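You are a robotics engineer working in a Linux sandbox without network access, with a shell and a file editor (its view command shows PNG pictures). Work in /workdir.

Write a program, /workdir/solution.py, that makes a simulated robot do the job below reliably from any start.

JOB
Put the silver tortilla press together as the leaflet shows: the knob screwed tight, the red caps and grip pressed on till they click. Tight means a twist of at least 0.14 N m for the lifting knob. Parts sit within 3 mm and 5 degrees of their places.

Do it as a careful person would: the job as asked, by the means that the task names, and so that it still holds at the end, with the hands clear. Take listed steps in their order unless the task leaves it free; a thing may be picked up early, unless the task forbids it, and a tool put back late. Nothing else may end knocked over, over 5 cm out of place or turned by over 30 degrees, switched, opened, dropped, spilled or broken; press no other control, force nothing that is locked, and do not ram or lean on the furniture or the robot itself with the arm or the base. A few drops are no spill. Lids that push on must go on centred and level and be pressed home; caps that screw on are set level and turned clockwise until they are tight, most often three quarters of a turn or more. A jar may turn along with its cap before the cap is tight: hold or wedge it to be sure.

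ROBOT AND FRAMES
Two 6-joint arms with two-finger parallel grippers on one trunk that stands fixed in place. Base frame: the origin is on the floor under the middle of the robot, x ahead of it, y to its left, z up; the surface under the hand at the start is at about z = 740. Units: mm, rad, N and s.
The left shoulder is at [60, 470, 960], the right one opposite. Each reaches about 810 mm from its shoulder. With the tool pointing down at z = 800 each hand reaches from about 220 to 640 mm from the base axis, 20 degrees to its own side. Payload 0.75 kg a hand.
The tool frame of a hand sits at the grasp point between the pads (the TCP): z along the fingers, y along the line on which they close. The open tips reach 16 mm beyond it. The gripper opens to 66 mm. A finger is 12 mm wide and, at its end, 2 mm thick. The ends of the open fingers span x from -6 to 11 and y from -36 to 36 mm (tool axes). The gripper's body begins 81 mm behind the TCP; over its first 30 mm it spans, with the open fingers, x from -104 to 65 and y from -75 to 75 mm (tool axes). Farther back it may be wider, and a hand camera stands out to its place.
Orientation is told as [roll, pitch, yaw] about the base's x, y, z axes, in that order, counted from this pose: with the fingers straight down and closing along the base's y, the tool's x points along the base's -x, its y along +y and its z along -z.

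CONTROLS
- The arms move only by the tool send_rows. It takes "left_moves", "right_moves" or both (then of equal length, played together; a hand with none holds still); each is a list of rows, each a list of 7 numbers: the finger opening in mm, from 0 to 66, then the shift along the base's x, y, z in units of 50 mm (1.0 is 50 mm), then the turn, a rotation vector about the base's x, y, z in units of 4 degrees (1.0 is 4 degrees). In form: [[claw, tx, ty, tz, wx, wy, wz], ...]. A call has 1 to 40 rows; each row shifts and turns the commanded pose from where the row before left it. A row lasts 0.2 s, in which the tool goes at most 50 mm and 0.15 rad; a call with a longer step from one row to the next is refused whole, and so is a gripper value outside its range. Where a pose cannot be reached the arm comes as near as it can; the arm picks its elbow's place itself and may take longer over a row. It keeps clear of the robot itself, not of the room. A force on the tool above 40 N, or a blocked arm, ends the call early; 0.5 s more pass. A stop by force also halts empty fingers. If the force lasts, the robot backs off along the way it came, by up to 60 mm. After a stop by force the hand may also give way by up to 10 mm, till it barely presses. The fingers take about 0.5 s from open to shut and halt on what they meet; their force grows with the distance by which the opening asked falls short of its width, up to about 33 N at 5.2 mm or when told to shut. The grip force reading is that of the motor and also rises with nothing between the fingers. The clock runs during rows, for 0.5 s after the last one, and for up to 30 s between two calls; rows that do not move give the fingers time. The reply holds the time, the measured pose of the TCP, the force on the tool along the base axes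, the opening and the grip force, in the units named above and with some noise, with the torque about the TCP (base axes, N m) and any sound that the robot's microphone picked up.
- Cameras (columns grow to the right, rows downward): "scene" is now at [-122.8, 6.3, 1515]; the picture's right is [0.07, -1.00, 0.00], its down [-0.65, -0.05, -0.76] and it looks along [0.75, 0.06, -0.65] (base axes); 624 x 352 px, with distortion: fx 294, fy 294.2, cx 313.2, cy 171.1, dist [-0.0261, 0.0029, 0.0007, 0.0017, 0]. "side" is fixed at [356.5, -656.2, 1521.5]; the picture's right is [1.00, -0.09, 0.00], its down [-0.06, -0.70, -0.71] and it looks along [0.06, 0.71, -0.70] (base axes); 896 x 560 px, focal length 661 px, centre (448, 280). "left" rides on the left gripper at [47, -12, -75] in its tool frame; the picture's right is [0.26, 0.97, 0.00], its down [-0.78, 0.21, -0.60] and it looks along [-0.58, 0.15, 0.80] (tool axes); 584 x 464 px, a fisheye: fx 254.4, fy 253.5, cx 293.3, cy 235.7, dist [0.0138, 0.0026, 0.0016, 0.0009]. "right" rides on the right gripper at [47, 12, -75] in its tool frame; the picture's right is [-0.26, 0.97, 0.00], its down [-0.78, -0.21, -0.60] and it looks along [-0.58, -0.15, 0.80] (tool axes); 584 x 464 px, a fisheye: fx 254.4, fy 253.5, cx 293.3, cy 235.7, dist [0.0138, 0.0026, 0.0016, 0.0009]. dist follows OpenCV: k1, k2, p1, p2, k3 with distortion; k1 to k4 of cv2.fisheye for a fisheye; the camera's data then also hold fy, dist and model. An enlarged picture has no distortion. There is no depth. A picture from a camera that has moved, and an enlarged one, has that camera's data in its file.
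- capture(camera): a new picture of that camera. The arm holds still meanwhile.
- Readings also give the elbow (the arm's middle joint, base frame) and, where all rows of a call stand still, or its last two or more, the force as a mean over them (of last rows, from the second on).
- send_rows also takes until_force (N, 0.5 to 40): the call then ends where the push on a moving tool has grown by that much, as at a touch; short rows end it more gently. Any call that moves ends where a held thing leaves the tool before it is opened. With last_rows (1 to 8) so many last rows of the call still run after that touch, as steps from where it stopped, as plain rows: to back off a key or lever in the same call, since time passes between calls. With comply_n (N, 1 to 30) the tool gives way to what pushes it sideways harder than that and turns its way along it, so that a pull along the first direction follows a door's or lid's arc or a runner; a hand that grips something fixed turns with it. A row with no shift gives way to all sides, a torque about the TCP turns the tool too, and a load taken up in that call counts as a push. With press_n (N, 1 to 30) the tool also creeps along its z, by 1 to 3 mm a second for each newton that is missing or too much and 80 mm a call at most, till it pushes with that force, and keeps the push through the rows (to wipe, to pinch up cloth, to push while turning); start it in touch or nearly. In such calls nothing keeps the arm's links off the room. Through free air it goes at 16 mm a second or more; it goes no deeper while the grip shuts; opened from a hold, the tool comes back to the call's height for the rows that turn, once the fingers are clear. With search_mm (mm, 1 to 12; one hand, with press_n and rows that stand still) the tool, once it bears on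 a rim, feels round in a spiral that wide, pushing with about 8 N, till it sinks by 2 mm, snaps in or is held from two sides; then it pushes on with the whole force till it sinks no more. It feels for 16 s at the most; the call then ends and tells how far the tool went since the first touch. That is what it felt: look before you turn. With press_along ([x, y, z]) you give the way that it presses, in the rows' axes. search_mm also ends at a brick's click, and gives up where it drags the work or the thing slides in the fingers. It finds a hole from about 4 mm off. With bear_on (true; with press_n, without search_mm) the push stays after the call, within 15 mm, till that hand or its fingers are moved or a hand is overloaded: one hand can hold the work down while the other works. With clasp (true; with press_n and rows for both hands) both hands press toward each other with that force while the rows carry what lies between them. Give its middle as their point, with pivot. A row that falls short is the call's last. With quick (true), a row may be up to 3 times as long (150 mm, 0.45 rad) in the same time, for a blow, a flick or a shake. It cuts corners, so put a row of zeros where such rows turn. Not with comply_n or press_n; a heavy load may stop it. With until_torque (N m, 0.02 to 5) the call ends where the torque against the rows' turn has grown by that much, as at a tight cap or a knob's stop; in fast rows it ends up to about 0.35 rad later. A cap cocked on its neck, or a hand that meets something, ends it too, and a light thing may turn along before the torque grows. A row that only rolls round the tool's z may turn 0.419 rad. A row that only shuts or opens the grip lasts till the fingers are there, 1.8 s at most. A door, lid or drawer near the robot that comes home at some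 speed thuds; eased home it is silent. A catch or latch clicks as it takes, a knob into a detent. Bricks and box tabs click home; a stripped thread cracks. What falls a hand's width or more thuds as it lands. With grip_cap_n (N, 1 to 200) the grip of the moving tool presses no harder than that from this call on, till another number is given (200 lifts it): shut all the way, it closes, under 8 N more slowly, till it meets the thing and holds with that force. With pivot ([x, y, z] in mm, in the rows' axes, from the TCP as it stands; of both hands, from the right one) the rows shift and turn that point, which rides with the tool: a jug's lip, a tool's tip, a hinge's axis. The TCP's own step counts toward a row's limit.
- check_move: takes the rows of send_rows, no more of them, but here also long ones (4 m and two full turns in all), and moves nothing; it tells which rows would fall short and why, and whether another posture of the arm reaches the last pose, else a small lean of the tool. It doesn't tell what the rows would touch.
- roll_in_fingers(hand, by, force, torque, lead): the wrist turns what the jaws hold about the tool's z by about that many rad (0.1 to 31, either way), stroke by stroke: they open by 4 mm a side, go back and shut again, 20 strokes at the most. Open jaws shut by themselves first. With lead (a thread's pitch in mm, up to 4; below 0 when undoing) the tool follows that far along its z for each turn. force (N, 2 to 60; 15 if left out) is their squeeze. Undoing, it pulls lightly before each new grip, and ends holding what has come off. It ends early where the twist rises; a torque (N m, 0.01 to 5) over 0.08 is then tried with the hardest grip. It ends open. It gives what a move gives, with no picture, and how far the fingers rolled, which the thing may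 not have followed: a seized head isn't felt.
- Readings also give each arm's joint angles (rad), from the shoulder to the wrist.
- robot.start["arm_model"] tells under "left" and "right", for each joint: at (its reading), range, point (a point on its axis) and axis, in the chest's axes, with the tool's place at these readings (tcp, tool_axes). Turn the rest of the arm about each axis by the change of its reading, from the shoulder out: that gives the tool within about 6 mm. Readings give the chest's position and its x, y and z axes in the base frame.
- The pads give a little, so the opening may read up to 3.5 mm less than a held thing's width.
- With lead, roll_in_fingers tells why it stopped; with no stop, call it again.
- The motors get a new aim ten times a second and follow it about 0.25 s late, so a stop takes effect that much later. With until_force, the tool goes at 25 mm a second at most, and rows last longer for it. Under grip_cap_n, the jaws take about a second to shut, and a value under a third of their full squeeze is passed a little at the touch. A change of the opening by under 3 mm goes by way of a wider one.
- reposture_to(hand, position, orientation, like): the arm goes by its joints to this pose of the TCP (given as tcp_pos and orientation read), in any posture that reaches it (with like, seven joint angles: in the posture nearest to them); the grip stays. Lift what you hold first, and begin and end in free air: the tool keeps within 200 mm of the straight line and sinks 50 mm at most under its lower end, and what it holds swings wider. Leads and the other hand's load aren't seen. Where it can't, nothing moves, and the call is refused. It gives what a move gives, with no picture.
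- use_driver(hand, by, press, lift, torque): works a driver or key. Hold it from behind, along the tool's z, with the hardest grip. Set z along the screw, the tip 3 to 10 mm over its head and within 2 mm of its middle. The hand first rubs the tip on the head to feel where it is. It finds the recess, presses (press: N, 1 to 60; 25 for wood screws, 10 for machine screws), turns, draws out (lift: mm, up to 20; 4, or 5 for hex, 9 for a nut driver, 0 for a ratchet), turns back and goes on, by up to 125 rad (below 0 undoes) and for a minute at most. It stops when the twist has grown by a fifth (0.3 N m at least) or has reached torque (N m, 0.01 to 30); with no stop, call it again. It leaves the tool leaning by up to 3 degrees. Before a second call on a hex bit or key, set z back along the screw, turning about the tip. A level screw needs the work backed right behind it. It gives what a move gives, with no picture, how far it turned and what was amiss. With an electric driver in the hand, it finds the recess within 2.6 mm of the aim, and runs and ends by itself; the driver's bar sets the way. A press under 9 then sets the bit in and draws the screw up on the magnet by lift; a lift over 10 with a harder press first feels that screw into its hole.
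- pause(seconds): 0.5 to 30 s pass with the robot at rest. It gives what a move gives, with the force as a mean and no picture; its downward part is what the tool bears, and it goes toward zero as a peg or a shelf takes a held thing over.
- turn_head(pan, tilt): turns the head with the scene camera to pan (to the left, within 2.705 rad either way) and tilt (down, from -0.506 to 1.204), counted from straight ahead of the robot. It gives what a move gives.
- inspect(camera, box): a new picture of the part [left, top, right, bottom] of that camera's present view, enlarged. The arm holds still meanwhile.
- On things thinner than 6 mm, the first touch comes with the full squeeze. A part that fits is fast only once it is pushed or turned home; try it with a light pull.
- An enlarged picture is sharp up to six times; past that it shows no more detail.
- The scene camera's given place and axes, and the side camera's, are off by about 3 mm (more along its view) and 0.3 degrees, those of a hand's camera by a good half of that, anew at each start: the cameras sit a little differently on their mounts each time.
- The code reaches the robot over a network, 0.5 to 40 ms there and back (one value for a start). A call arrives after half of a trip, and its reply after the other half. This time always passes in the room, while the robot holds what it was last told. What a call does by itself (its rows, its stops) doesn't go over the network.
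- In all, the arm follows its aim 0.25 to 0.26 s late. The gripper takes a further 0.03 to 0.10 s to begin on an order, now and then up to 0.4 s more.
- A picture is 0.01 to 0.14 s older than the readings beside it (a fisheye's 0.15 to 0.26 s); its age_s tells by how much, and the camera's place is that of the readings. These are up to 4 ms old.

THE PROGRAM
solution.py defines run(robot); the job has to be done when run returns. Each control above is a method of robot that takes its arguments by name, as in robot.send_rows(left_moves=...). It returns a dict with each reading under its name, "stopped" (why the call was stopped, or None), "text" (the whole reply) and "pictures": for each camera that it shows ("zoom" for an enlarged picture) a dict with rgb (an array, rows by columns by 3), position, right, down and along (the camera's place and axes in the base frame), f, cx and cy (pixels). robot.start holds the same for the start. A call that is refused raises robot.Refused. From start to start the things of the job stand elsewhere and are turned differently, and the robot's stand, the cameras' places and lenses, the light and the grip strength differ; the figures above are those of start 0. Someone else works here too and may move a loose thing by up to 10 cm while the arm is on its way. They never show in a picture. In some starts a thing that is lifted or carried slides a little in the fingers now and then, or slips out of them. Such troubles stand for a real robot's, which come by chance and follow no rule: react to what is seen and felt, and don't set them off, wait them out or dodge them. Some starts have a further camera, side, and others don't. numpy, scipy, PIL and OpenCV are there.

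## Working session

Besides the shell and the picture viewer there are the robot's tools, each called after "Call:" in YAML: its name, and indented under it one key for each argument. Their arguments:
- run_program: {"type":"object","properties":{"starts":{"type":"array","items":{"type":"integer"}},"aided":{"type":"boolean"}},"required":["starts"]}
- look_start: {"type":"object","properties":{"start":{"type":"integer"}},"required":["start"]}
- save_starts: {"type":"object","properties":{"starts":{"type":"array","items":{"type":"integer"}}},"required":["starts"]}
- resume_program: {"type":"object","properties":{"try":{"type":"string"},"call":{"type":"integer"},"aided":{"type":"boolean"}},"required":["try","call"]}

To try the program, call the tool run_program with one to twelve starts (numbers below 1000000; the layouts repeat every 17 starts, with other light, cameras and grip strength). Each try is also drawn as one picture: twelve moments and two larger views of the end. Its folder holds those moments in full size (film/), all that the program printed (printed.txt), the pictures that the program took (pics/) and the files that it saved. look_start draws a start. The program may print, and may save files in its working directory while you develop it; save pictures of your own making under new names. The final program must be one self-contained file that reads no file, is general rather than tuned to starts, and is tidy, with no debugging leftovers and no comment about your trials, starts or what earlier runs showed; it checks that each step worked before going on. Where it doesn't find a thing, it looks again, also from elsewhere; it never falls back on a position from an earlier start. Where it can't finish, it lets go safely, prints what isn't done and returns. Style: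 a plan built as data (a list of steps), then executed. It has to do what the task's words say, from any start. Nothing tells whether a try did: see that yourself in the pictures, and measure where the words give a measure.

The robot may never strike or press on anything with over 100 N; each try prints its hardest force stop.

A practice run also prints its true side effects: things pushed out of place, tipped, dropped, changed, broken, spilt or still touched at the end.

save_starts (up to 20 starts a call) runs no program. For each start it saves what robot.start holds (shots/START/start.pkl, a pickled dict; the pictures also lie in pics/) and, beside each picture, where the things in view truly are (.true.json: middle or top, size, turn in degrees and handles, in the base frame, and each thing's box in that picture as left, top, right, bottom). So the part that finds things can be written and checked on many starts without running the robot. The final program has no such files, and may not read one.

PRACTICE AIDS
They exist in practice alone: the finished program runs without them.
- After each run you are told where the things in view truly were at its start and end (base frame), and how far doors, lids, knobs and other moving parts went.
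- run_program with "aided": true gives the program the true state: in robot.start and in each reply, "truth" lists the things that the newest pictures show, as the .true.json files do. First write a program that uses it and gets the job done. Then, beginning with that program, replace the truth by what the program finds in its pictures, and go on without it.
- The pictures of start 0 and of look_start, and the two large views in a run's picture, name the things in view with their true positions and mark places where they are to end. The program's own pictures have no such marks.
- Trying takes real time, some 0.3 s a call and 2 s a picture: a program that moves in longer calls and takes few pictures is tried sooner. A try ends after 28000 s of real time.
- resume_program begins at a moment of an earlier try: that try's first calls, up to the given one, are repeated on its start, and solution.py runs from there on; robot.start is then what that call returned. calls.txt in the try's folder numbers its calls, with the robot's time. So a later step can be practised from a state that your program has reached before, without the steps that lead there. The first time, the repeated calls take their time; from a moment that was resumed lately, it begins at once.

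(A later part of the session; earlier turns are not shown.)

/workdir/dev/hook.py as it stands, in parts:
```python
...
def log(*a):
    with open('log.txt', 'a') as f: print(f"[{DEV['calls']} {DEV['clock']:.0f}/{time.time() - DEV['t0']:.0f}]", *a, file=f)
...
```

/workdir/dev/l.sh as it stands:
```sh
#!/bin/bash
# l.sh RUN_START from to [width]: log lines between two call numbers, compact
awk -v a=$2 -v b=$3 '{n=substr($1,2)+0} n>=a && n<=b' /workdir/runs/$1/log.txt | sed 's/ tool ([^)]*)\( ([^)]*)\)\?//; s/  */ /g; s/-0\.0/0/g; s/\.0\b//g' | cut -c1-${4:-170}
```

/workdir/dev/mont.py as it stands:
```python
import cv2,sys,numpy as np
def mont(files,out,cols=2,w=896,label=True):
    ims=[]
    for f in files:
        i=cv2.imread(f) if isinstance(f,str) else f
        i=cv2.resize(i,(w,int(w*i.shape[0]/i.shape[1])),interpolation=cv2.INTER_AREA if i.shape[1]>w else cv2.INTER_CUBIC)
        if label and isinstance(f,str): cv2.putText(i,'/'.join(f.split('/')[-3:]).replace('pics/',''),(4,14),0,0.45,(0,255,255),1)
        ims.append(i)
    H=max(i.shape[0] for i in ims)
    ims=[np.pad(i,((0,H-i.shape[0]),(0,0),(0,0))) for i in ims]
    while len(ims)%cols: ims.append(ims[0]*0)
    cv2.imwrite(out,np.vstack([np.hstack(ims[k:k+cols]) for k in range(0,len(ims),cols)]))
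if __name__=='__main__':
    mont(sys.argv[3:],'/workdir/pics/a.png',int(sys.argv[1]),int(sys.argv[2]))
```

View /workdir/pics/a.png

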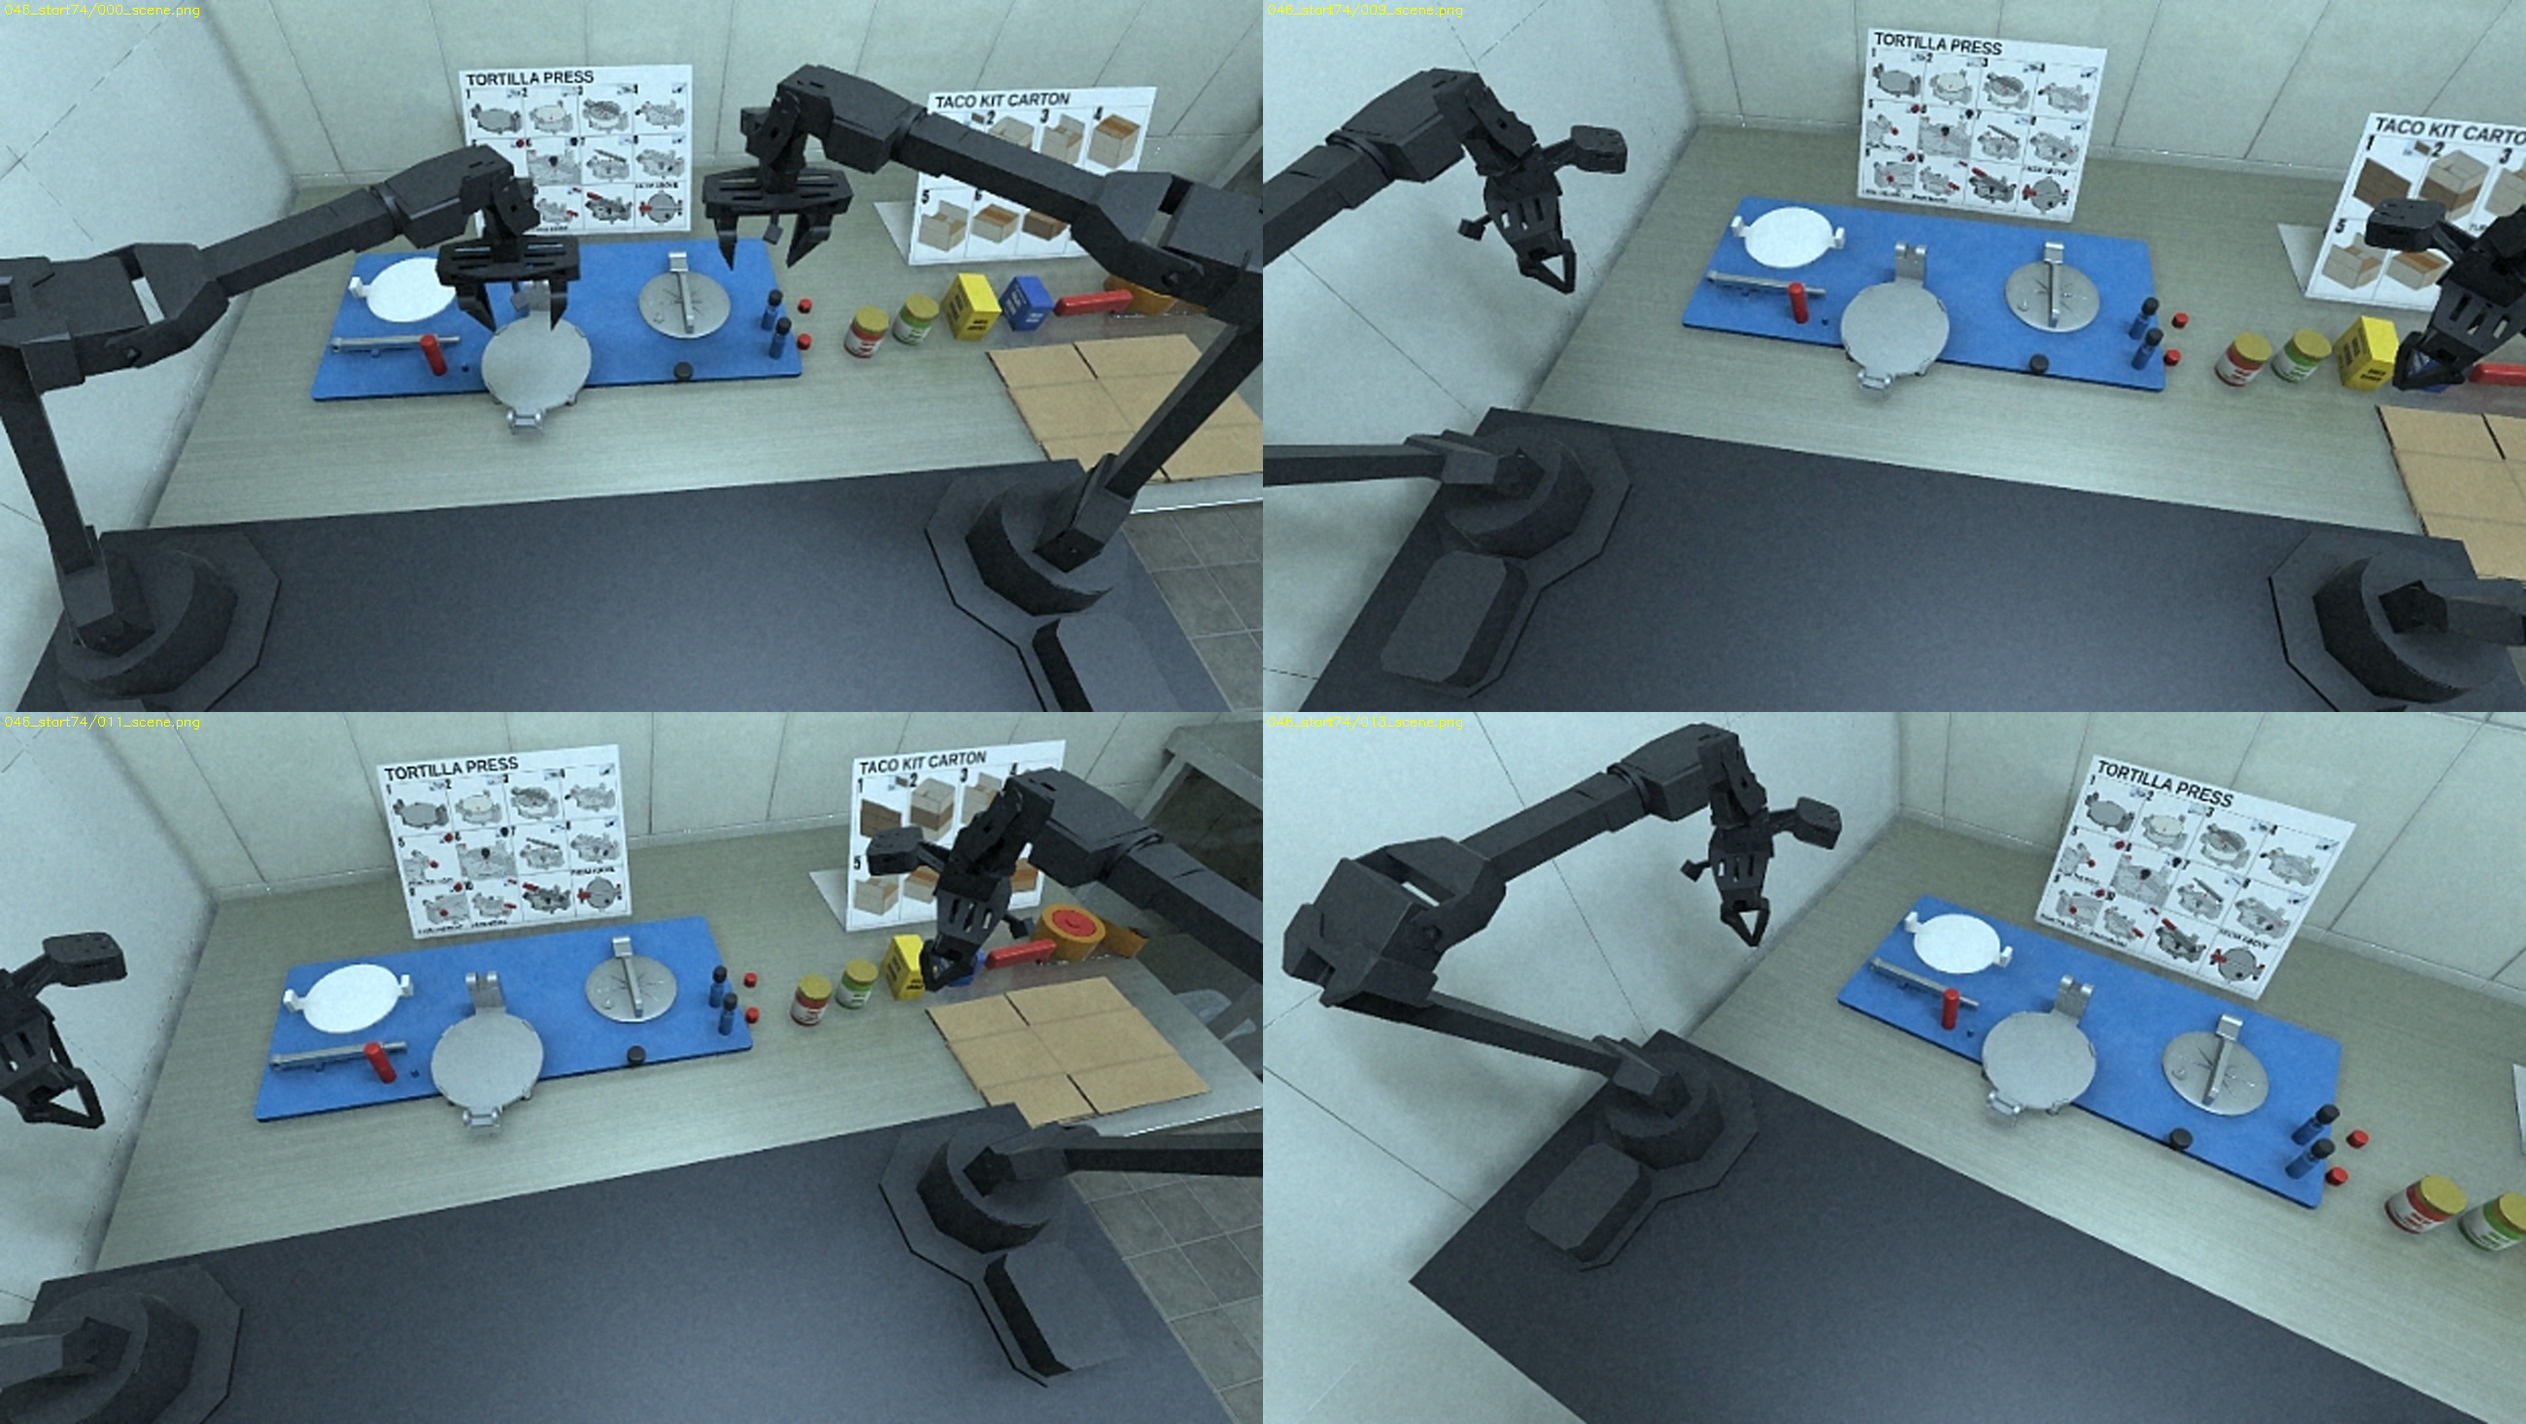

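```bash
cd /workdir; cat src/k_cam.py; python - <<'E'
import cv2,numpy as np,glob
im=cv2.imread('/workdir/runs/046_start74/pics/009_scene.png')[...,::-1].astype(float)
blue=(im[...,2]-im[...,0]>22)&(im[...,2]>im[...,1])
n,l,s,_=cv2.connectedComponentsWithStats(blue.astype(np.uint8)); o=np.argsort(-s[1:,4])[:3]+1; print(s[o])
for n,(u,v) in dict(board=(290,130),platform=(340,300),table=(380,220),wall=(120,120),base=(313,160),white=(260,117)).items(): print(n,im[v-2:v+3,u-2:u+3].mean((0,1)).round())
rows=[]
for d in sorted(glob.glob('/workdir/runs/04[3-6]_*'))+sorted(glob.glob('/workdir/shots/*')):
    out=[]
    for c in ('scene','left','right'):
        f=glob.glob(d+f'/pics/000_{c}.png')+glob.glob(d+f'/*{c}.png')
        if not f: continue
        im=cv2.imread(f[0])[...,::-1].reshape(-1,3).astype(float); im=im[(im.min(1)>35)&(im.max(1)<250)]
        m=np.exp(np.median(np.log(im/im[:,1:2]),0)); out+=[m[0],m[2],np.median(im[:,1])]
    if out: rows.append((d[-11:],out))
a=np.array([r[1] for r in rows]); np.set_printoptions(precision=2,suppress=True,linewidth=160)
print(np.percentile(a,[0,5,25,50,75,95,100],axis=0))
for n,o in sorted(rows,key=lambda r:r[1][0]/r[1][1])[:5]+sorted(rows,key=lambda r:r[1][0]/r[1][1])[-3:]: print(n,np.array(o))
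E
```

```text
class View:
    """A picture with its camera: projects points of the base frame and casts rays."""

    def __init__(self, pic):
        self.rgb = pic['rgb']
        self.height, self.width = self.rgb.shape[:2]
        u, _, vt = np.linalg.svd(np.column_stack([pic['right'], pic['down'], pic['along']]))
        self.T = pose(u @ vt, pic['position'])
        self.f = vec(pic['f'], pic.get('fy', pic['f']))
        self.c = vec(pic['cx'], pic['cy']) - 0.5
        self.model = pic.get('model') if pic.get('dist') is not None else None
        self.dist = np.array(pic['dist'], float) if self.model else None
        self.levels = {}

    def level(self, n, tone='any'):
        """The picture halved n times, as colours with the dark tones spread or as the strength of one tone."""
        if (n, tone) not in self.levels:
            if n:
                image = cv2.pyrDown(self.level(n - 1, tone))
            elif tone == 'red':
                c = self.level(0)
                image = 1.5 * np.clip(c[..., 0] - np.maximum(c[..., 1], c[..., 2]), 0, 90)
            elif tone == 'dark':
                image = -1.5 * self.level(0).max(-1)
            else:
                image = 16 * np.sqrt(cv2.GaussianBlur(self.rgb.astype(np.float32), (0, 0), 0.8) + 8)
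            self.levels[n, tone] = image
        return self.levels[n, tone]

    def edge_maps(self, n, tone):
        """For sixteen directions of an edge's normal, how much each pixel of a level looks like such an edge."""
        if ('edges', n, tone) not in self.levels:
            image = self.level(n, tone)
            gx, gy = (np.atleast_3d(cv2.Sobel(image, -1, k, 1 - k) / 8) for k in (1, 0))
            slopes = [np.cos(a) * gx + np.sin(a) * gy for a in np.arange(16, dtype=np.float32) * np.float32(np.pi / 8)]
            sizes = [np.linalg.norm(g, axis=-1) for g in slopes[:8]]
            maps = []
            for k, slope in enumerate(slopes):
                clean = np.maximum(sizes[k % 8] - 1.2 * sizes[(k + 4) % 8], 0) ** 2
                clean *= tone == 'any' or slope[..., 0] < 0
                edge = clean / (clean + (25.0 if tone == 'any' else 100.0))
                maps.append(cv2.GaussianBlur(edge, (0, 0), 0.8) - 0.8 * cv2.GaussianBlur(edge, (0, 0), 5))
            self.levels['edges', n, tone] = np.array(maps)
        return self.levels['edges', n, tone]

    def pixels(self, q):
        """Pixels of points given in the camera's frame."""
        if self.model == 'fisheye':
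            r = np.hypot(q[..., 0], q[..., 1]) + 1e-9
            t = np.arctan2(r, q[..., 2])
            k, t2 = self.dist, t * t
            xy = q[..., :2] * (t * (1 + t2 * (k[0] + t2 * (k[1] + t2 * (k[2] + t2 * k[3])))) / r)[..., None]
        else:
            xy = q[..., :2] / np.maximum(q[..., 2:], 1e-3)
            if self.model:
                k1, k2, p1, p2, k3 = self.dist
                x, y = xy[..., 0], xy[..., 1]
                r2 = np.minimum(x * x + y * y, 4.0)
                g = 1 + r2 * (k1 + r2 * (k2 + r2 * k3))
                xy = np.stack([x * g + 2 * p1 * x * y + p2 * (r2 + 2 * x * x),
                               y * g + p1 * (r2 + 2 * y * y) + 2 * p2 * x * y], -1)
        return xy * self.f + self.c

    def project(self, p):
        return self.pixels(apply(inv(self.T), p))

    def rays(self, uv):
        xy = (np.asarray(uv, float) - self.c) / self.f
        if self.model == 'fisheye':
            td = np.linalg.norm(xy, axis=-1, keepdims=True) + 1e-9
            k, t = self.dist, td
            for _ in range(6):
                t2 = t * t
                t = td / (1 + t2 * (k[0] + t2 * (k[1] + t2 * (k[2] + t2 * k[3]))))
            q = np.concatenate([xy / td * np.sin(t), np.cos(t)], -1)
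        else:
            q = np.concatenate([xy, np.ones(xy.shape[:-1] + (1,))], -1)
            for _ in range(6 if self.model else 0):
                q[..., :2] += xy - (self.pixels(q) - self.c) / self.f
        return unit(q) @ self.T[:3, :3].T

    def on_level(self, uv, z):
        d = self.rays(uv)
        return self.T[:3, 3] + d * ((z - self.T[2, 3]) / d[..., 2])[..., None]

    def inside(self, uv, margin=0):
        lit = self.model != 'fisheye' or np.linalg.norm(uv - self.c, axis=-1) < self.width / 2 - 6 - margin
        return lit & (uv >= margin).all(-1) & (uv <= vec(self.width, self.height) - 1 - margin).all(-1)

    def sample(self, image, uv):
        uv = uv.astype(np.float32)
        return cv2.remap(image, uv[..., 0], uv[..., 1], cv2.INTER_LINEAR, borderMode=cv2.BORDER_REPLICATE)
[[  152   209   382   143 34967]
 [    0     0   216   222 29462]
 [  205    96   243   101 16833]]
board [ 61. 116. 180.]
platform [ 80.  98. 113.]
table [166. 197. 197.]
wall [105. 127. 132.]
base [146. 177. 188.]
white [201. 239. 253.]
[[  0.84   0.79  92.     0.96   0.8  117.     0.95   0.78  98.  ]
 [  0.96   0.83  98.     0.97   0.84 118.4    0.98   0.83 125.  ]
 [  1.     0.85 118.     1.     0.86 129.     1.01   0.84 133.  ]
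 [  1.03   0.87 128.     1.03   0.88 134.     1.02   0.87 141.  ]
 [  1.06   0.9  138.     1.05   0.91 142.     1.06   0.9  149.  ]
 [  1.08   0.94 155.     1.07   0.94 147.     1.09   0.93 159.6 ]
 [  1.09   1.04 160.     1.1    0.95 157.     1.12   0.95 164.  ]]
046_start74 [  0.84   1.04 135.     1.05   0.93 118.     1.01   0.95 146.  ]
046_start73 [  0.92   0.95 159.     1.     0.92 145.     1.     0.9  160.  ]
045_start66 [  0.95   0.92 135.     0.98   0.95 125.     0.95   0.93 142.  ]
045_start60 [  0.97   0.92 107.     1.02   0.91 137.     1.01   0.9  148.  ]
dir/shots/1 [  0.95   0.91 122.     0.98   0.88 131.     0.99   0.87 125.  ]
044_start36 [  1.08   0.83 117.     1.05   0.85 129.     1.07   0.83 142.  ]
044_start41 [  1.09   0.8  127.     0.96   0.88 126.     1.12   0.79 128.  ]
045_start65 [  1.09   0.79 146.     1.1    0.8  138.     1.1    0.78 126.  ]
```

```bash
cd /workdir; grep -E 'STEP|TROUBLE' runs/046_start73/log.txt | cut -c1-160; dev/l.sh 046_start73 826 985 | cut -c1-210
```

```text
[4 2/4] STEP 0 set the base where both hands reach it
[215 339/853] STEP 1 lay the lower plate on the base
[252 384/905] STEP 2 lay the upper plate between the low ears
[307 451/1002] STEP 3 push a pin through the hinge
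[363 522/1091] STEP 4 press a cap on the hinge pin
[425 592/1194] STEP 5 set the knob on its stud
[456 632/1238] STEP 6 screw the knob tight
[547 819/1423] STEP 7 centre the upper plate
[595 892/1526] STEP 8 lay the lever between the tall ears
[650 967/1632] STEP 9 push a pin through the lever
[699 1025/1716] STEP 10 press a cap on the lever pin
[729 1065/1763] TROUBLE the cap is not where it should be @ press_on bring fetch pick take approach look
[822 1176/1955] STEP 11 press the grip on the lever
[826 1187/1966] TROUBLE the grip lies another way round @ press_on bring fetch pick take approach look check_stance
[981 1354/2382] TROUBLE the grip does not slide home @ press_on insert
[1110 1503/2729] TROUBLE the grip has slid too far in the fingers @ press_on insert check_hold
[1284 1710/3117] TROUBLE the grip does not slide home @ press_on insert
[1450 1898/3455] TROUBLE the grip does not slide home @ press_on insert
[1561 2026/3676] TROUBLE the grip has slid too far in the fingers @ press_on insert check_hold
[1674 2148/3881] TROUBLE the grip has slid too far in the fingers @ press_on insert check_hold
[1851 2350/4285] TROUBLE the grip does not slide home @ press_on insert
[2035 2548/4682] TROUBLE the grip does not slide home @ press_on insert
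[826 1187/1966] look l 32 ok grip:0.73/105 (-7.1 2.7 2.1) 
[826 1187/1966] TROUBLE the grip lies another way round @ press_on bring fetch pick take approach look check_stance
[831 1193/1978] survey base(356,-49,746 y-91 t6) grip(331,183,751 y-3 t90) drift (-2.6 -0.4 0)
[831 1193/1978] take left grip (331,183,751 y-3 t90) s90 c0.3
[835 1200/1985] look l 32 ok grip:0.74/105 (1.6 -0.5 -1.3) 
[839 1203/1989] look l 3 ok grip:0.63/105 (-0.9 0.7 -0.9) 
[842 1207/1992] pinched w21.5 off (-0.4 0.6 -0.1 -0.2 -0.1 -0.3)
[845 1209/1997] look l 3 ok grip:0.63/84 (-0.1 -1.8 -1.3) slip(-0.6 -2.1 -0.8 0 2.4 1.3)
[847 1214/2002] straighten right lever s0 c0.4
[851 1220/2014] look r 32 ok base:0.60/199 upper:0.65/146 lower:0.50/20 lever:0.69/127 pin:0.72/29 pin:0.67/7 knob:0.64/41 cap:0.00/0 cap:0.00/0 (-8.3 -6.1 -2.8) 
[855 1225/2021] look r 3 ok base:0.66/140 upper:0.63/104 lower:0.47/18 lever:0.65/100 pin:0.73/26 pin:0.00/0 knob:0.65/54 cap:0.00/0 cap:0.00/0 (1.5 -0.1 -0.6) 
[864 1232/2036] look lr 32 ok base:0.64/207 upper:0.63/152 lower:0.39/25 lever:0.61/78 pin:0.46/7 pin:0.63/62 grip:0.59/85 knob:0.52/46 cap:0.78/17 cap:0.00/0 (0.1 0.2 0)
[864 1232/2036] error (1 -0.9 55) mid (0.2 -1.4 55) base (354,-47,746 y-91 t6)
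[869 1239/2051] steer (0 0 41.5) -> (-0.5 1 41.1)
[872 1240/2057] look lr 3 ok base:0.60/195 upper:0.65/162 lower:0.45/32 lever:0.58/81 pin:0.46/7 pin:0.70/28 grip:0.58/76 knob:0.52/46 cap:0.48/10 cap:0.00/0 (0.5 -0.1 -0
[872 1240/2057] error (-1.3 -1.3 40.7) mid (-1.3 -1 40.7) base (354,-47,746 y-91 t6)
[875 1243/2064] steer (0 0 38.5) -> (-0.1 -0.4 37.9)
[876 1244/2068] push (0 0.3 28.9) -> (-3.4 -1.4 35.6)
[879 1246/2073] look lr 3 ok base:0.56/198 upper:0.62/166 lower:0.41/35 lever:0.60/89 pin:0.46/7 pin:0.54/47 grip:0.56/75 knob:0.48/47 cap:0.52/11 cap:0.00/0 (-0.3 -0.1 0
[879 1246/2073] error (-1.8 -0.7 36) mid (-2 -1.4 36) base (354,-47,746 y-91 t6)
[884 1251/2084] steer (0 0 38.5) -> (-0.2 -0.3 37.7)
[885 1252/2088] push (0.1 0.2 28.7) -> (-3.5 -4.1 36.1)
[888 1253/2095] look lr 3 ok base:0.58/198 upper:0.60/163 lower:0.46/36 lever:0.56/89 pin:0.46/7 pin:0.55/47 grip:0.56/74 knob:0.45/47 cap:0.43/11 cap:0.00/0 (-0.1 0.1 -0
[888 1253/2098] look lr 15 FAIL base:0.54/189 upper:0.61/172 lower:0.45/103 lever:0.58/89 pin:0.46/7 pin:0.54/47 grip:0.56/74 knob:0.46/47 cap:0.48/10 cap:0.00/0 (0 0 0) 
[888 1253/2098] error (-2.6 -3.6 36.1) mid (-3.2 -4.1 36.1) base (353,-47,746 y-91 t6)
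[890 1259/2110] steer (2.6 0 38.5) -> (2.3 -0.1 38.2)
[891 1260/2114] push (2.8 0.1 29.2) -> (0.7 -3.3 36.4)
[894 1261/2119] look lr 3 ok base:0.59/198 upper:0.62/165 lower:0.49/34 lever:0.52/88 pin:0.45/7 pin:0.56/47 grip:0.57/75 knob:0.50/47 cap:0.00/0 cap:0.00/0 (0.2 0.1 0.1)
[894 1261/2119] error (1.1 -3 36.2) mid (0.6 -3.6 36.2) base (354,-47,746 y-91 t6)
[899 1266/2131] steer (-2.6 0 38.5) -> (-2.8 0.2 37.2)
[900 1267/2135] push (-2.4 -0.2 28.2) -> (-4.1 -5.7 36.3)
[903 1268/2140] look lr 3 ok base:0.58/203 upper:0.62/163 lower:0.45/35 lever:0.53/89 pin:0.46/7 pin:0.48/47 grip:0.57/74 knob:0.45/47 cap:0.46/10 cap:0.00/0 (-0.2 -0.2 0
[903 1268/2140] error (-4.2 -6.1 36.2) mid (-4.9 -6.6 36.2) base (354,-47,746 y-91 t6)
[906 1272/2147] steer (0 2.6 38.5) -> (0.2 2 38.1)
[907 1273/2149] push (-0.1 3 29.1) -> (-3.9 1 35.9)
[910 1274/2154] look lr 3 ok base:0.58/199 upper:0.62/164 lower:0.45/35 lever:0.52/87 pin:0.45/7 pin:0.54/46 grip:0.50/76 knob:0.48/47 cap:0.73/16 cap:0.00/0 (0.1 0.3 0.6
[910 1274/2157] look lr 15 FAIL base:0.57/188 upper:0.61/169 lower:0.47/95 lever:0.52/86 pin:0.45/7 pin:0.51/47 grip:0.50/76 knob:0.55/40 cap:0.74/16 cap:0.00/0 (0 0 0) (
[910 1274/2157] error (-4.1 0.5 36) mid (-4.8 -0.4 36) base (354,-47,746 y-91 t6)
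[912 1279/2167] steer (0 -2.6 38.5) -> (0.2 -2.7 38.7)
[913 1280/2170] push (-0.2 -2.5 29.7) -> (-3.4 -3.4 36.1)
[916 1282/2176] look lr 3 ok base:0.57/205 upper:0.62/164 lower:0.45/37 lever:0.59/84 pin:0.47/7 pin:0.53/47 grip:0.51/75 knob:0.49/47 cap:0.59/12 cap:0.00/0 (0.1 -0.1 -0
[916 1282/2179] look lr 15 FAIL base:0.56/208 upper:0.62/166 lower:0.47/37 lever:0.54/85 pin:0.47/7 pin:0.53/47 grip:0.51/75 knob:0.49/47 cap:0.58/12 cap:0.00/0 (0 0 0) (
[916 1282/2179] error (-2.4 -1.9 36.4) mid (-2.4 -1 36.4) base (354,-47,746 y-91 t6)
[921 1290/2196] steer (4.6 0 38.5) -> (4.1 0.9 38.7)
[922 1291/2199] push (5 -0.7 29.7) -> (3 -6 36.5)
[925 1292/2205] look lr 3 ok base:0.58/202 upper:0.60/170 lower:0.44/35 lever:0.59/88 pin:0.47/7 pin:0.73/28 grip:0.57/75 knob:0.49/47 cap:0.00/0 cap:0.00/0 (-0.1 -0.2 -0
[925 1292/2205] error (3 -6.7 36.5) mid (2.6 -6.6 36.5) base (353,-47,746 y-91 t6)
[928 1295/2213] steer (-4.6 0 38.5) -> (-4.2 -0.7 38.2)
[929 1297/2216] push (-4.9 0.5 29.2) -> (-7.1 -3.1 36.3)
[932 1298/2223] look lr 3 ok base:0.57/204 upper:0.62/164 lower:0.41/39 lever:0.53/88 pin:0.47/7 pin:0.46/70 grip:0.51/75 knob:0.50/47 cap:0.75/16 cap:0.00/0 (-0.1 0.4 0.
[932 1298/2228] look lr 15 FAIL base:0.57/194 upper:0.60/173 lower:0.43/105 lever:0.53/88 pin:0.46/7 pin:0.47/70 grip:0.52/74 knob:0.50/47 cap:0.69/17 cap:0.00/0 (0 0 0) 
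[932 1298/2228] error (-8.2 -4.6 36.1) mid (-9.4 -6 36.1) base (353,-47,746 y-91 t6)
[937 1306/2247] steer (0 4.6 38.5) -> (0.3 5.2 38.2)
[938 1307/2250] push (-0.2 4.2 29.2) -> (-2.8 -0.3 36.1)
[941 1308/2257] look lr 3 ok base:0.56/200 upper:0.63/159 lower:0.48/36 lever:0.53/86 pin:0.47/7 pin:0.50/47 grip:0.50/74 knob:0.48/47 cap:0.63/17 cap:0.00/0 (-0.2 -0.3 0
[941 1308/2260] look lr 15 FAIL base:0.56/189 upper:0.60/165 lower:0.46/98 lever:0.51/89 pin:0.47/7 pin:0.50/47 grip:0.50/74 knob:0.49/47 cap:0.62/17 cap:0.00/0 (0 0 0) (
[941 1308/2260] error (-2.6 0.3 36.5) mid (-3.3 -0.4 36.4) base (353,-47,746 y-91 t6)
[944 1314/2272] steer (0 -4.6 38.5) -> (0.5 -4.7 38.1)
[945 1316/2274] push (-0.3 -4.5 29.1) -> (-2.7 -4.1 36.6)
[948 1316/2280] look lr 3 ok base:0.56/204 upper:0.64/163 lower:0.49/35 lever:0.54/87 pin:0.47/7 pin:0.51/47 grip:0.55/75 knob:0.49/47 cap:0.47/10 cap:0.00/0 (0.2 0 0) (0
[948 1316/2283] look lr 15 FAIL base:0.60/176 upper:0.63/160 lower:0.40/113 lever:0.52/88 pin:0.47/7 pin:0.50/47 grip:0.55/75 knob:0.49/47 cap:0.47/10 cap:0.00/0 (0 0 0) 
[948 1316/2283] error (-1.4 -2.8 36.4) mid (-1.7 -2.9 36.4) base (353,-47,746 y-91 t6)
[953 1325/2298] steer (2.5 2.5 38.5) -> (1.6 2.5 39.3)
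[954 1326/2301] push (3.2 2.6 30.3) -> (0.5 1.6 36.1)
[957 1327/2306] look lr 3 ok base:0.57/197 upper:0.62/161 lower:0.48/34 lever:0.53/87 pin:0.47/7 pin:0.55/47 grip:0.51/74 knob:0.48/47 cap:0.66/13 cap:0.00/0 (-0.1 0.5 -0
[957 1327/2309] look lr 15 FAIL base:0.55/183 upper:0.60/166 lower:0.40/72 lever:0.53/88 pin:0.47/7 pin:0.56/47 grip:0.52/74 knob:0.48/47 cap:0.63/13 cap:0.00/0 (0 0 0) (
[957 1327/2309] error (-1.2 -0.5 36.4) mid (-1.7 -1.1 36.3) base (354,-47,746 y-91 t6)
[962 1335/2323] steer (-2.5 -2.5 38.5) -> (-2.6 -3 37)
[963 1336/2326] push (-2.5 -2.1 28) -> (-6.5 -1.7 36.5)
[966 1337/2331] look lr 3 ok base:0.56/201 upper:0.65/163 lower:0.53/36 lever:0.52/89 pin:0.45/7 pin:0.46/70 grip:0.49/76 knob:0.53/47 cap:0.66/19 cap:0.00/0 (0.1 -0.2 0.
[966 1337/2334] look lr 15 FAIL base:0.54/186 upper:0.62/170 lower:0.48/97 lever:0.54/89 pin:0.45/7 pin:0.46/64 grip:0.49/76 knob:0.53/47 cap:0.65/19 cap:0.00/0 (0 0 0) (
[966 1337/2334] error (-6.2 -1.2 36.3) mid (-7.2 -2.1 36.3) base (353,-47,746 y-91 t6)
[971 1345/2350] steer (-2.5 2.5 38.5) -> (-2.4 1.8 39.2)
[972 1346/2353] push (-2.6 3 30.2) -> (-4.4 1.5 36.2)
[975 1347/2358] look lr 3 ok base:0.56/202 upper:0.62/164 lower:0.35/37 lever:0.53/84 pin:0.47/7 pin:0.49/70 grip:0.48/76 knob:0.52/47 cap:0.70/20 cap:0.00/0 (0.1 -0.1 -0
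[975 1347/2360] look lr 15 FAIL base:0.56/201 upper:0.63/163 lower:0.36/37 lever:0.52/84 pin:0.47/7 pin:0.48/70 grip:0.48/76 knob:0.52/47 cap:0.70/20 cap:0.00/0 (0 0 0) (
[975 1347/2360] error (-4.6 2 36.5) mid (-5.1 1.8 36.5) base (353,-47,746 y-91 t6)
[977 1352/2370] steer (2.5 -2.5 38.5) -> (2.6 -3.5 38.7)
[978 1353/2374] push (2.5 -1.9 29.7) -> (0.6 -4.6 36.7)
[981 1354/2379] look lr 3 ok base:0.56/202 upper:0.63/167 lower:0.51/35 lever:0.57/85 pin:0.51/8 pin:0.54/47 grip:0.54/76 knob:0.53/47 cap:0.00/0 cap:0.00/0 (0.1 -0.1 -0.
[981 1354/2382] look lr 15 FAIL base:0.55/191 upper:0.61/170 lower:0.42/111 lever:0.52/87 pin:0.52/8 pin:0.53/47 grip:0.54/76 knob:0.52/46 cap:0.00/0 cap:0.00/0 (0 0 0) (
[981 1354/2382] error (1.4 -4.4 36.6) mid (1.3 -4.2 36.6) base (353,-47,746 y-91 t6)
[981 1354/2382] TROUBLE the grip does not slide home @ press_on insert
```

```bash
cd /workdir; grep -n "survey\|grip" runs/046_start73/log.txt | grep -v "look lr\|error" | cut -c1-260 | grep -n "survey\|take\|put" | head -20; sed -n '/def grip_solid/,/^def /p' src/k_parts.py; python dev/mont.py 3 660 runs/046_start73/ov/0826.jpg runs/046_start73/ov/0835.jpg runs/046_start73/ov/0839.jpg runs/046_start73/ov/0845.jpg $(ls runs/046_start73/ov/098[2-9].jpg runs/046_start73/ov/099*.jpg | head -2)
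```

```text
1:2:[28 8/475]  survey base(613,158,753 y-91 t1) upper(526,-111,752 y-84 t1) lower(641,378,752 y90 t1) lever(503,473,771 y-180 t1) pin(513,-240,752 y-3 t0) pin(453,-239,752 y-3 t0) grip(412,180,751 y177 t89) knob(555,-313,740 y-6 t0) cap(349,-130,740 y-6 t0) cap
2:59:[215 339/851]  survey base(352,-49,746 y-91 t6) upper(298,-336,739 y34 t1) lower(633,377,753 y90 t1) lever(496,472,771 y-180 t1) pin(264,183,744 y55 t83) pin(257,274,745 y27 t85) grip(405,179,751 y177 t88) knob(548,-314,740 y-6 t0) cap(296,-233,740 y45 t1) 
3:299:[736 1071/1774]  survey base(357,-49,746 y-91 t6) grip(410,179,751 y177 t88) cap(442,-194,752 y-3 t0) drift (-2.0 -0.8 0.0)
5:344:[823 1182/1960]  take left grip (410,180,751 y177 t88) s90 c0.4
7:346:[826 1187/1966] TROUBLE the grip lies another way round @ press_on bring fetch pick take approach look check_stance
8:347:[831 1193/1978]  survey base(356,-49,746 y-91 t6) grip(331,183,751 y-3 t90) drift (-2.6 -0.4 0.0)
9:348:[831 1193/1978]  take left grip (331,183,751 y-3 t90) s90 c0.3
16:431:[1002 1382/2433]  survey base(355,-49,746 y-91 t6) grip(281,149,753 y0 t91) drift (-2.5 -0.7 0.0)
17:432:[1002 1382/2433]  take left grip (281,149,753 y0 t91) s90 c0.3
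25:489:[1132 1532/2787]  survey base(348,-48,746 y-90 t6) grip(275,153,752 y-2 t91) drift (-3.9 -0.4 0.0)
26:490:[1132 1532/2788]  take left grip (275,153,752 y-2 t91) s90 c0.3
34:578:[1304 1737/3149]  survey base(347,-48,746 y-90 t6) grip(296,151,752 y0 t91) drift (-4.4 -0.2 0.0)
35:579:[1304 1737/3149]  take left grip (296,151,752 y0 t91) s90 c0.4
42:666:[1472 1927/3490]  survey base(343,-48,746 y-90 t6) grip(294,151,751 y-0 t90) drift (-5.5 -0.9 0.0)
43:667:[1472 1927/3491]  take left grip (294,151,751 y-0 t90) s90 c0.3
51:715:[1583 2052/3710]  survey base(339,-48,746 y-89 t6) grip(292,152,752 y-1 t91) drift (-7.1 -1.1 0.0)
52:716:[1583 2052/3710]  take left grip (292,152,752 y-1 t91) s90 c0.3
61:763:[1697 2181/3932]  survey base(299,-52,740 y-92 t0) grip(269,151,752 y-3 t91) drift (-9.2 -1.8 0.0)
62:764:[1697 2181/3932]  take left grip (269,151,752 y-3 t91) s90 c0.3
69:850:[1872 2378/4322]  survey base(300,-52,740 y-92 t0) grip(270,151,751 y-0 t89) drift (-8.9 -1.4 0.0)
def grip_solid():
    return Solid(2.0, 'red').turned((0, 0, 0), Z, [(0, 11.75, 0.8, 0), (26, 11.92, 0, 0), (52, 12.08, 0, 0), (78, 12.25, 6, 0)]).done()


def knob_solid():ls: cannot access 'runs/046_start73/ov/098[2-9].jpg': No such file or directory
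```

View /workdir/pics/a.png

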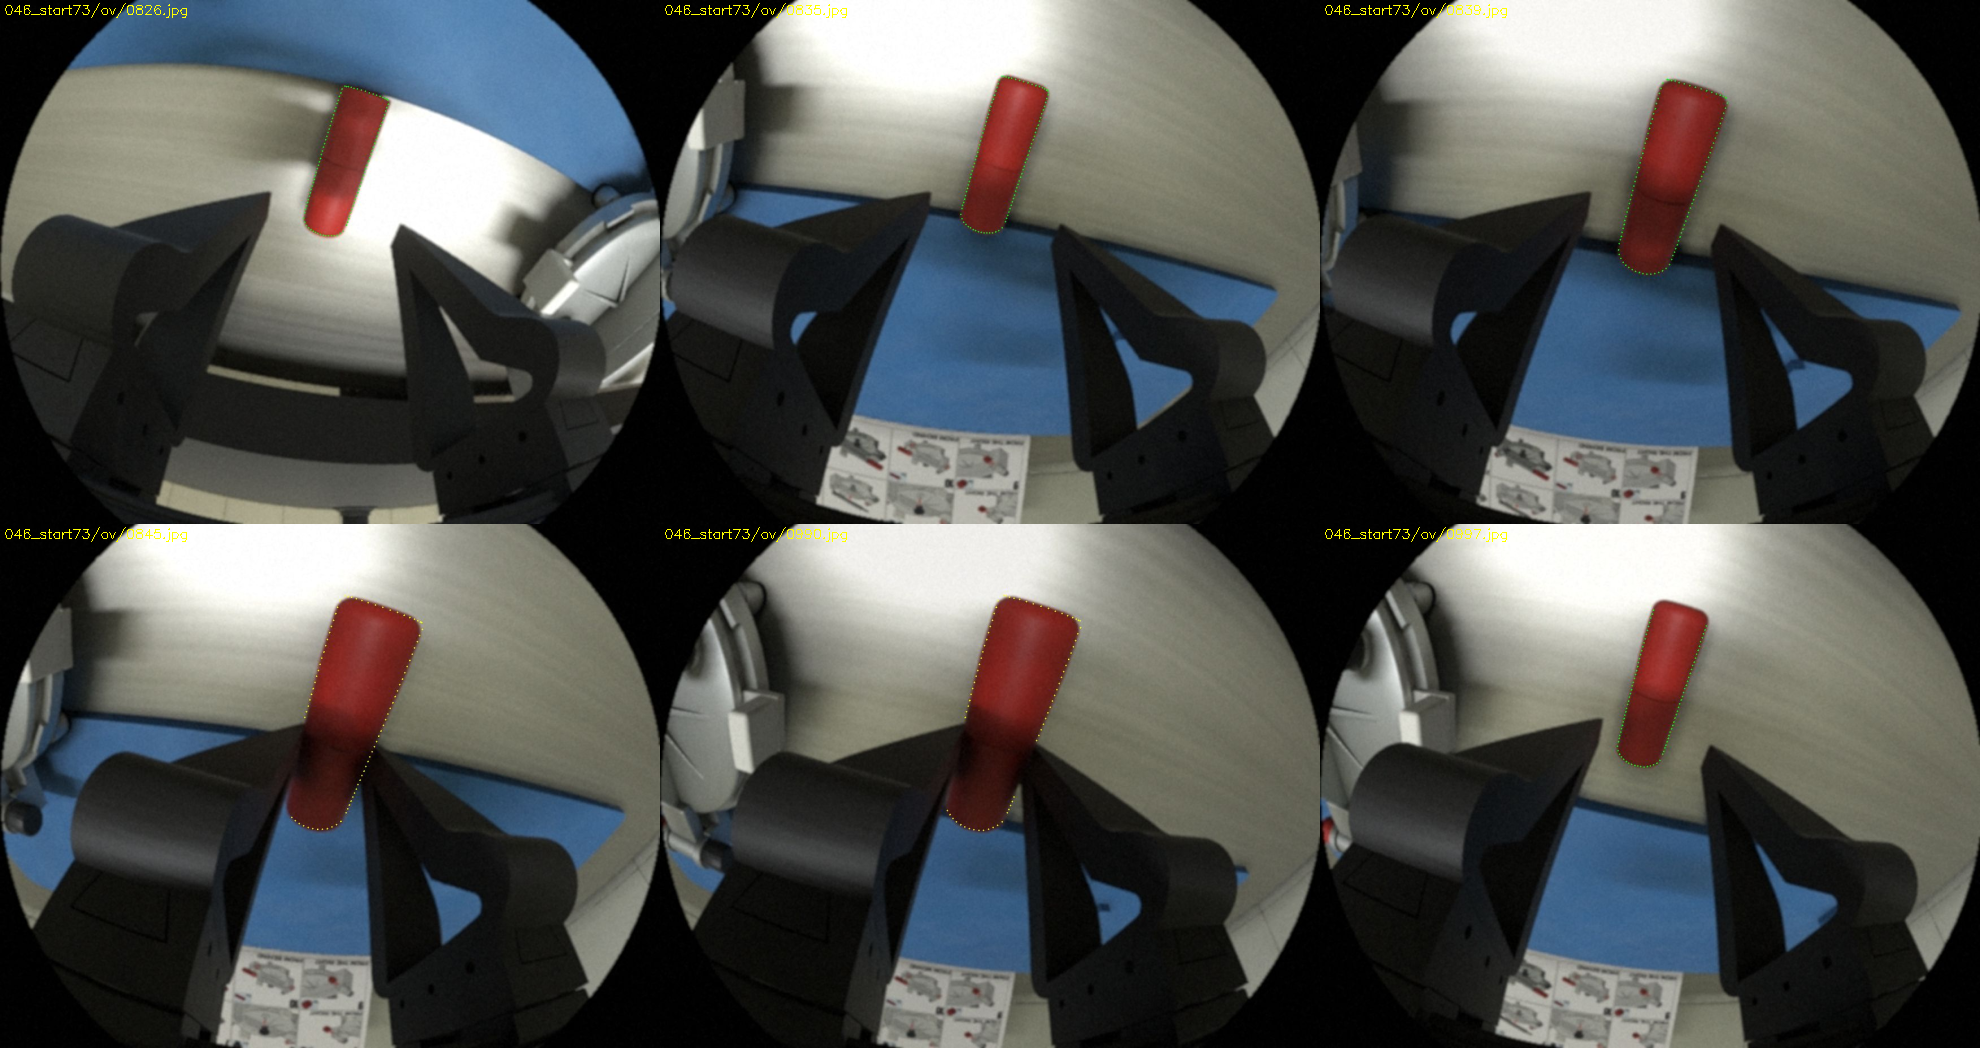

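```bash
cd /workdir; cat dev/t26.py; ls runs/046_start73/pics | sed -n '1,16p'; sed -n '1,12p' runs/046_start73/calls.txt | cut -c1-120; ls runs/046_start73/pics | grep -E '^8[2-4]'; ls runs/046_start73/ | grep lk_8
```

```text
exec(open('/workdir/dev/ld.py').read())
import re,glob
def ratio(view,camera,cap):
    M = inv(camera.world) @ cap.world
    eye = apply(inv(M), np.zeros(3))
    height = 0.0 if eye[2] < 9 else cap.solid.high[2]
    c=abs(unit(eye - height * Z)[2])
    disc = grid(X, Y, 8, 1.0)
    r = np.linalg.norm(disc, axis=1)
    uv=view.pixels(apply(M, disc + height * Z))
    red = view.sample(view.level(0)[..., 0], uv[None])[0]
    return c,np.percentile(red[r < 5.5], 12)/np.median(red[(r > 6) & (r < 8.5)]),uv.mean(0)
out=[]
for f in sorted(glob.glob('/workdir/runs/04[45]_*/log.txt')):
    run=f.split('/')[-2]; C=calls(run); L=open(f).read().split('\n')
    pics={s:dict(zip([n for n,c in C.items() if c[0]=='capture' and c[1]['camera']==s],sorted([os.path.basename(p)[:-4] for p in glob.glob(f'/workdir/runs/{run}/pics/*_{s}.png')],key=lambda x:int(x.split('_')[0]))[1:])) for s in('left','right')}
    for i,l in enumerate(L):
        m=re.search(r' take (\w+) cap \((-?\d+),(-?\d+),(\d+) y(-?\d+) t(\d+)\) s(-?\d+)',l)
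        if not m or int(m.group(4))>776: continue
        side=m.group(1); x,y,z,yaw,tilt,sl=map(int,m.groups()[1:])
        T=pose(rot(Z*np.radians(yaw))@rot(Y*np.radians(tilt)),(x,y,z))
        for l2 in L[i+1:i+3]:
            if ' look ' not in l2 or ' ok ' not in l2: break
            view=View(picture(run,pics[side][int(l2.split()[0][1:])])); cam=Frame(view.T)
            body=Part(CAP); fr=Frame(pose(None,apply(T,CAP.solid.centre)),(8.,.05)); body.attach(fr,inv(fr.T)@T)
            mt=seek(view,cam,body,[],32,[0*Z])
            if mt is None or mt.body.score<0.5: continue
            c,r,uv=ratio(view,cam,mt.body); eye=apply(inv(mt.body.world),view.T[:3,3])
            u,v=uv.astype(int); out.append((r,c,eye[2]<9,run,l2.split()[0],cv2.copyMakeBorder(view.rgb[...,::-1],50,50,50,50,0)[v+10:v+90,u+10:u+90]))
pickle.dump(out,open('/tmp/mouth.pk','wb'))
ok=[o for o in out if o[1]>0.33]
print(len(out),len(ok))
print('closed',np.round(sorted(o[0] for o in ok if not o[2])[:14],2).tolist()); print('open',np.round(sorted(o[0] for o in ok if o[2]),2).tolist())
sel=sorted([o for o in ok if not o[2]],key=lambda o:o[0])[:16]+sorted([o for o in ok if o[2]],key=lambda o:-o[0])[:8]
ims=[cv2.putText(cv2.resize(o[5],(240,240)),f'{o[0]:.2f} c{o[1]:.2f} {o[3][-2:]}{o[4]}',(2,16),0,.55,(0,255,0),1) for o in sel]
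ims+=[ims[0]*0]*(-len(ims)%8)
cv2.imwrite('/workdir/pics/a.png',np.vstack([np.hstack(ims[k:k+8]) for k in range(0,len(ims),8)]))
000_left.json
000_left.png
000_right.json
000_right.png
000_scene.json
000_scene.png
000_side.json
000_side.png
002_left.json
002_left.png
004_right.json
004_right.png
009_scene.json
009_scene.png
010_zoom.json
010_zoom.png
1 0.8 s reposture_to
2 0.8 s capture
3 1.6 s reposture_to
4 1.6 s capture
5 4.2 s send_rows
6 6.6 s send_rows
7 7.7 s turn_head
8 7.7 s capture
9 7.8 s inspect
10 7.8 s inspect
11 7.8 s inspect
12 7.8 s inspect
820_right.json
820_right.png
827_right.json
827_right.png
832_left.json
832_left.png
835_left.json
835_left.png
839_right.json
839_right.png
840_left.json
840_left.png
844_right.json
844_right.png
845_left.json
845_left.png
lk_822_15.pk
lk_864_32.pk
lk_872_3.pk
lk_879_3.pk
lk_888_15.pk
lk_888_3.pk
lk_894_3.pk
```

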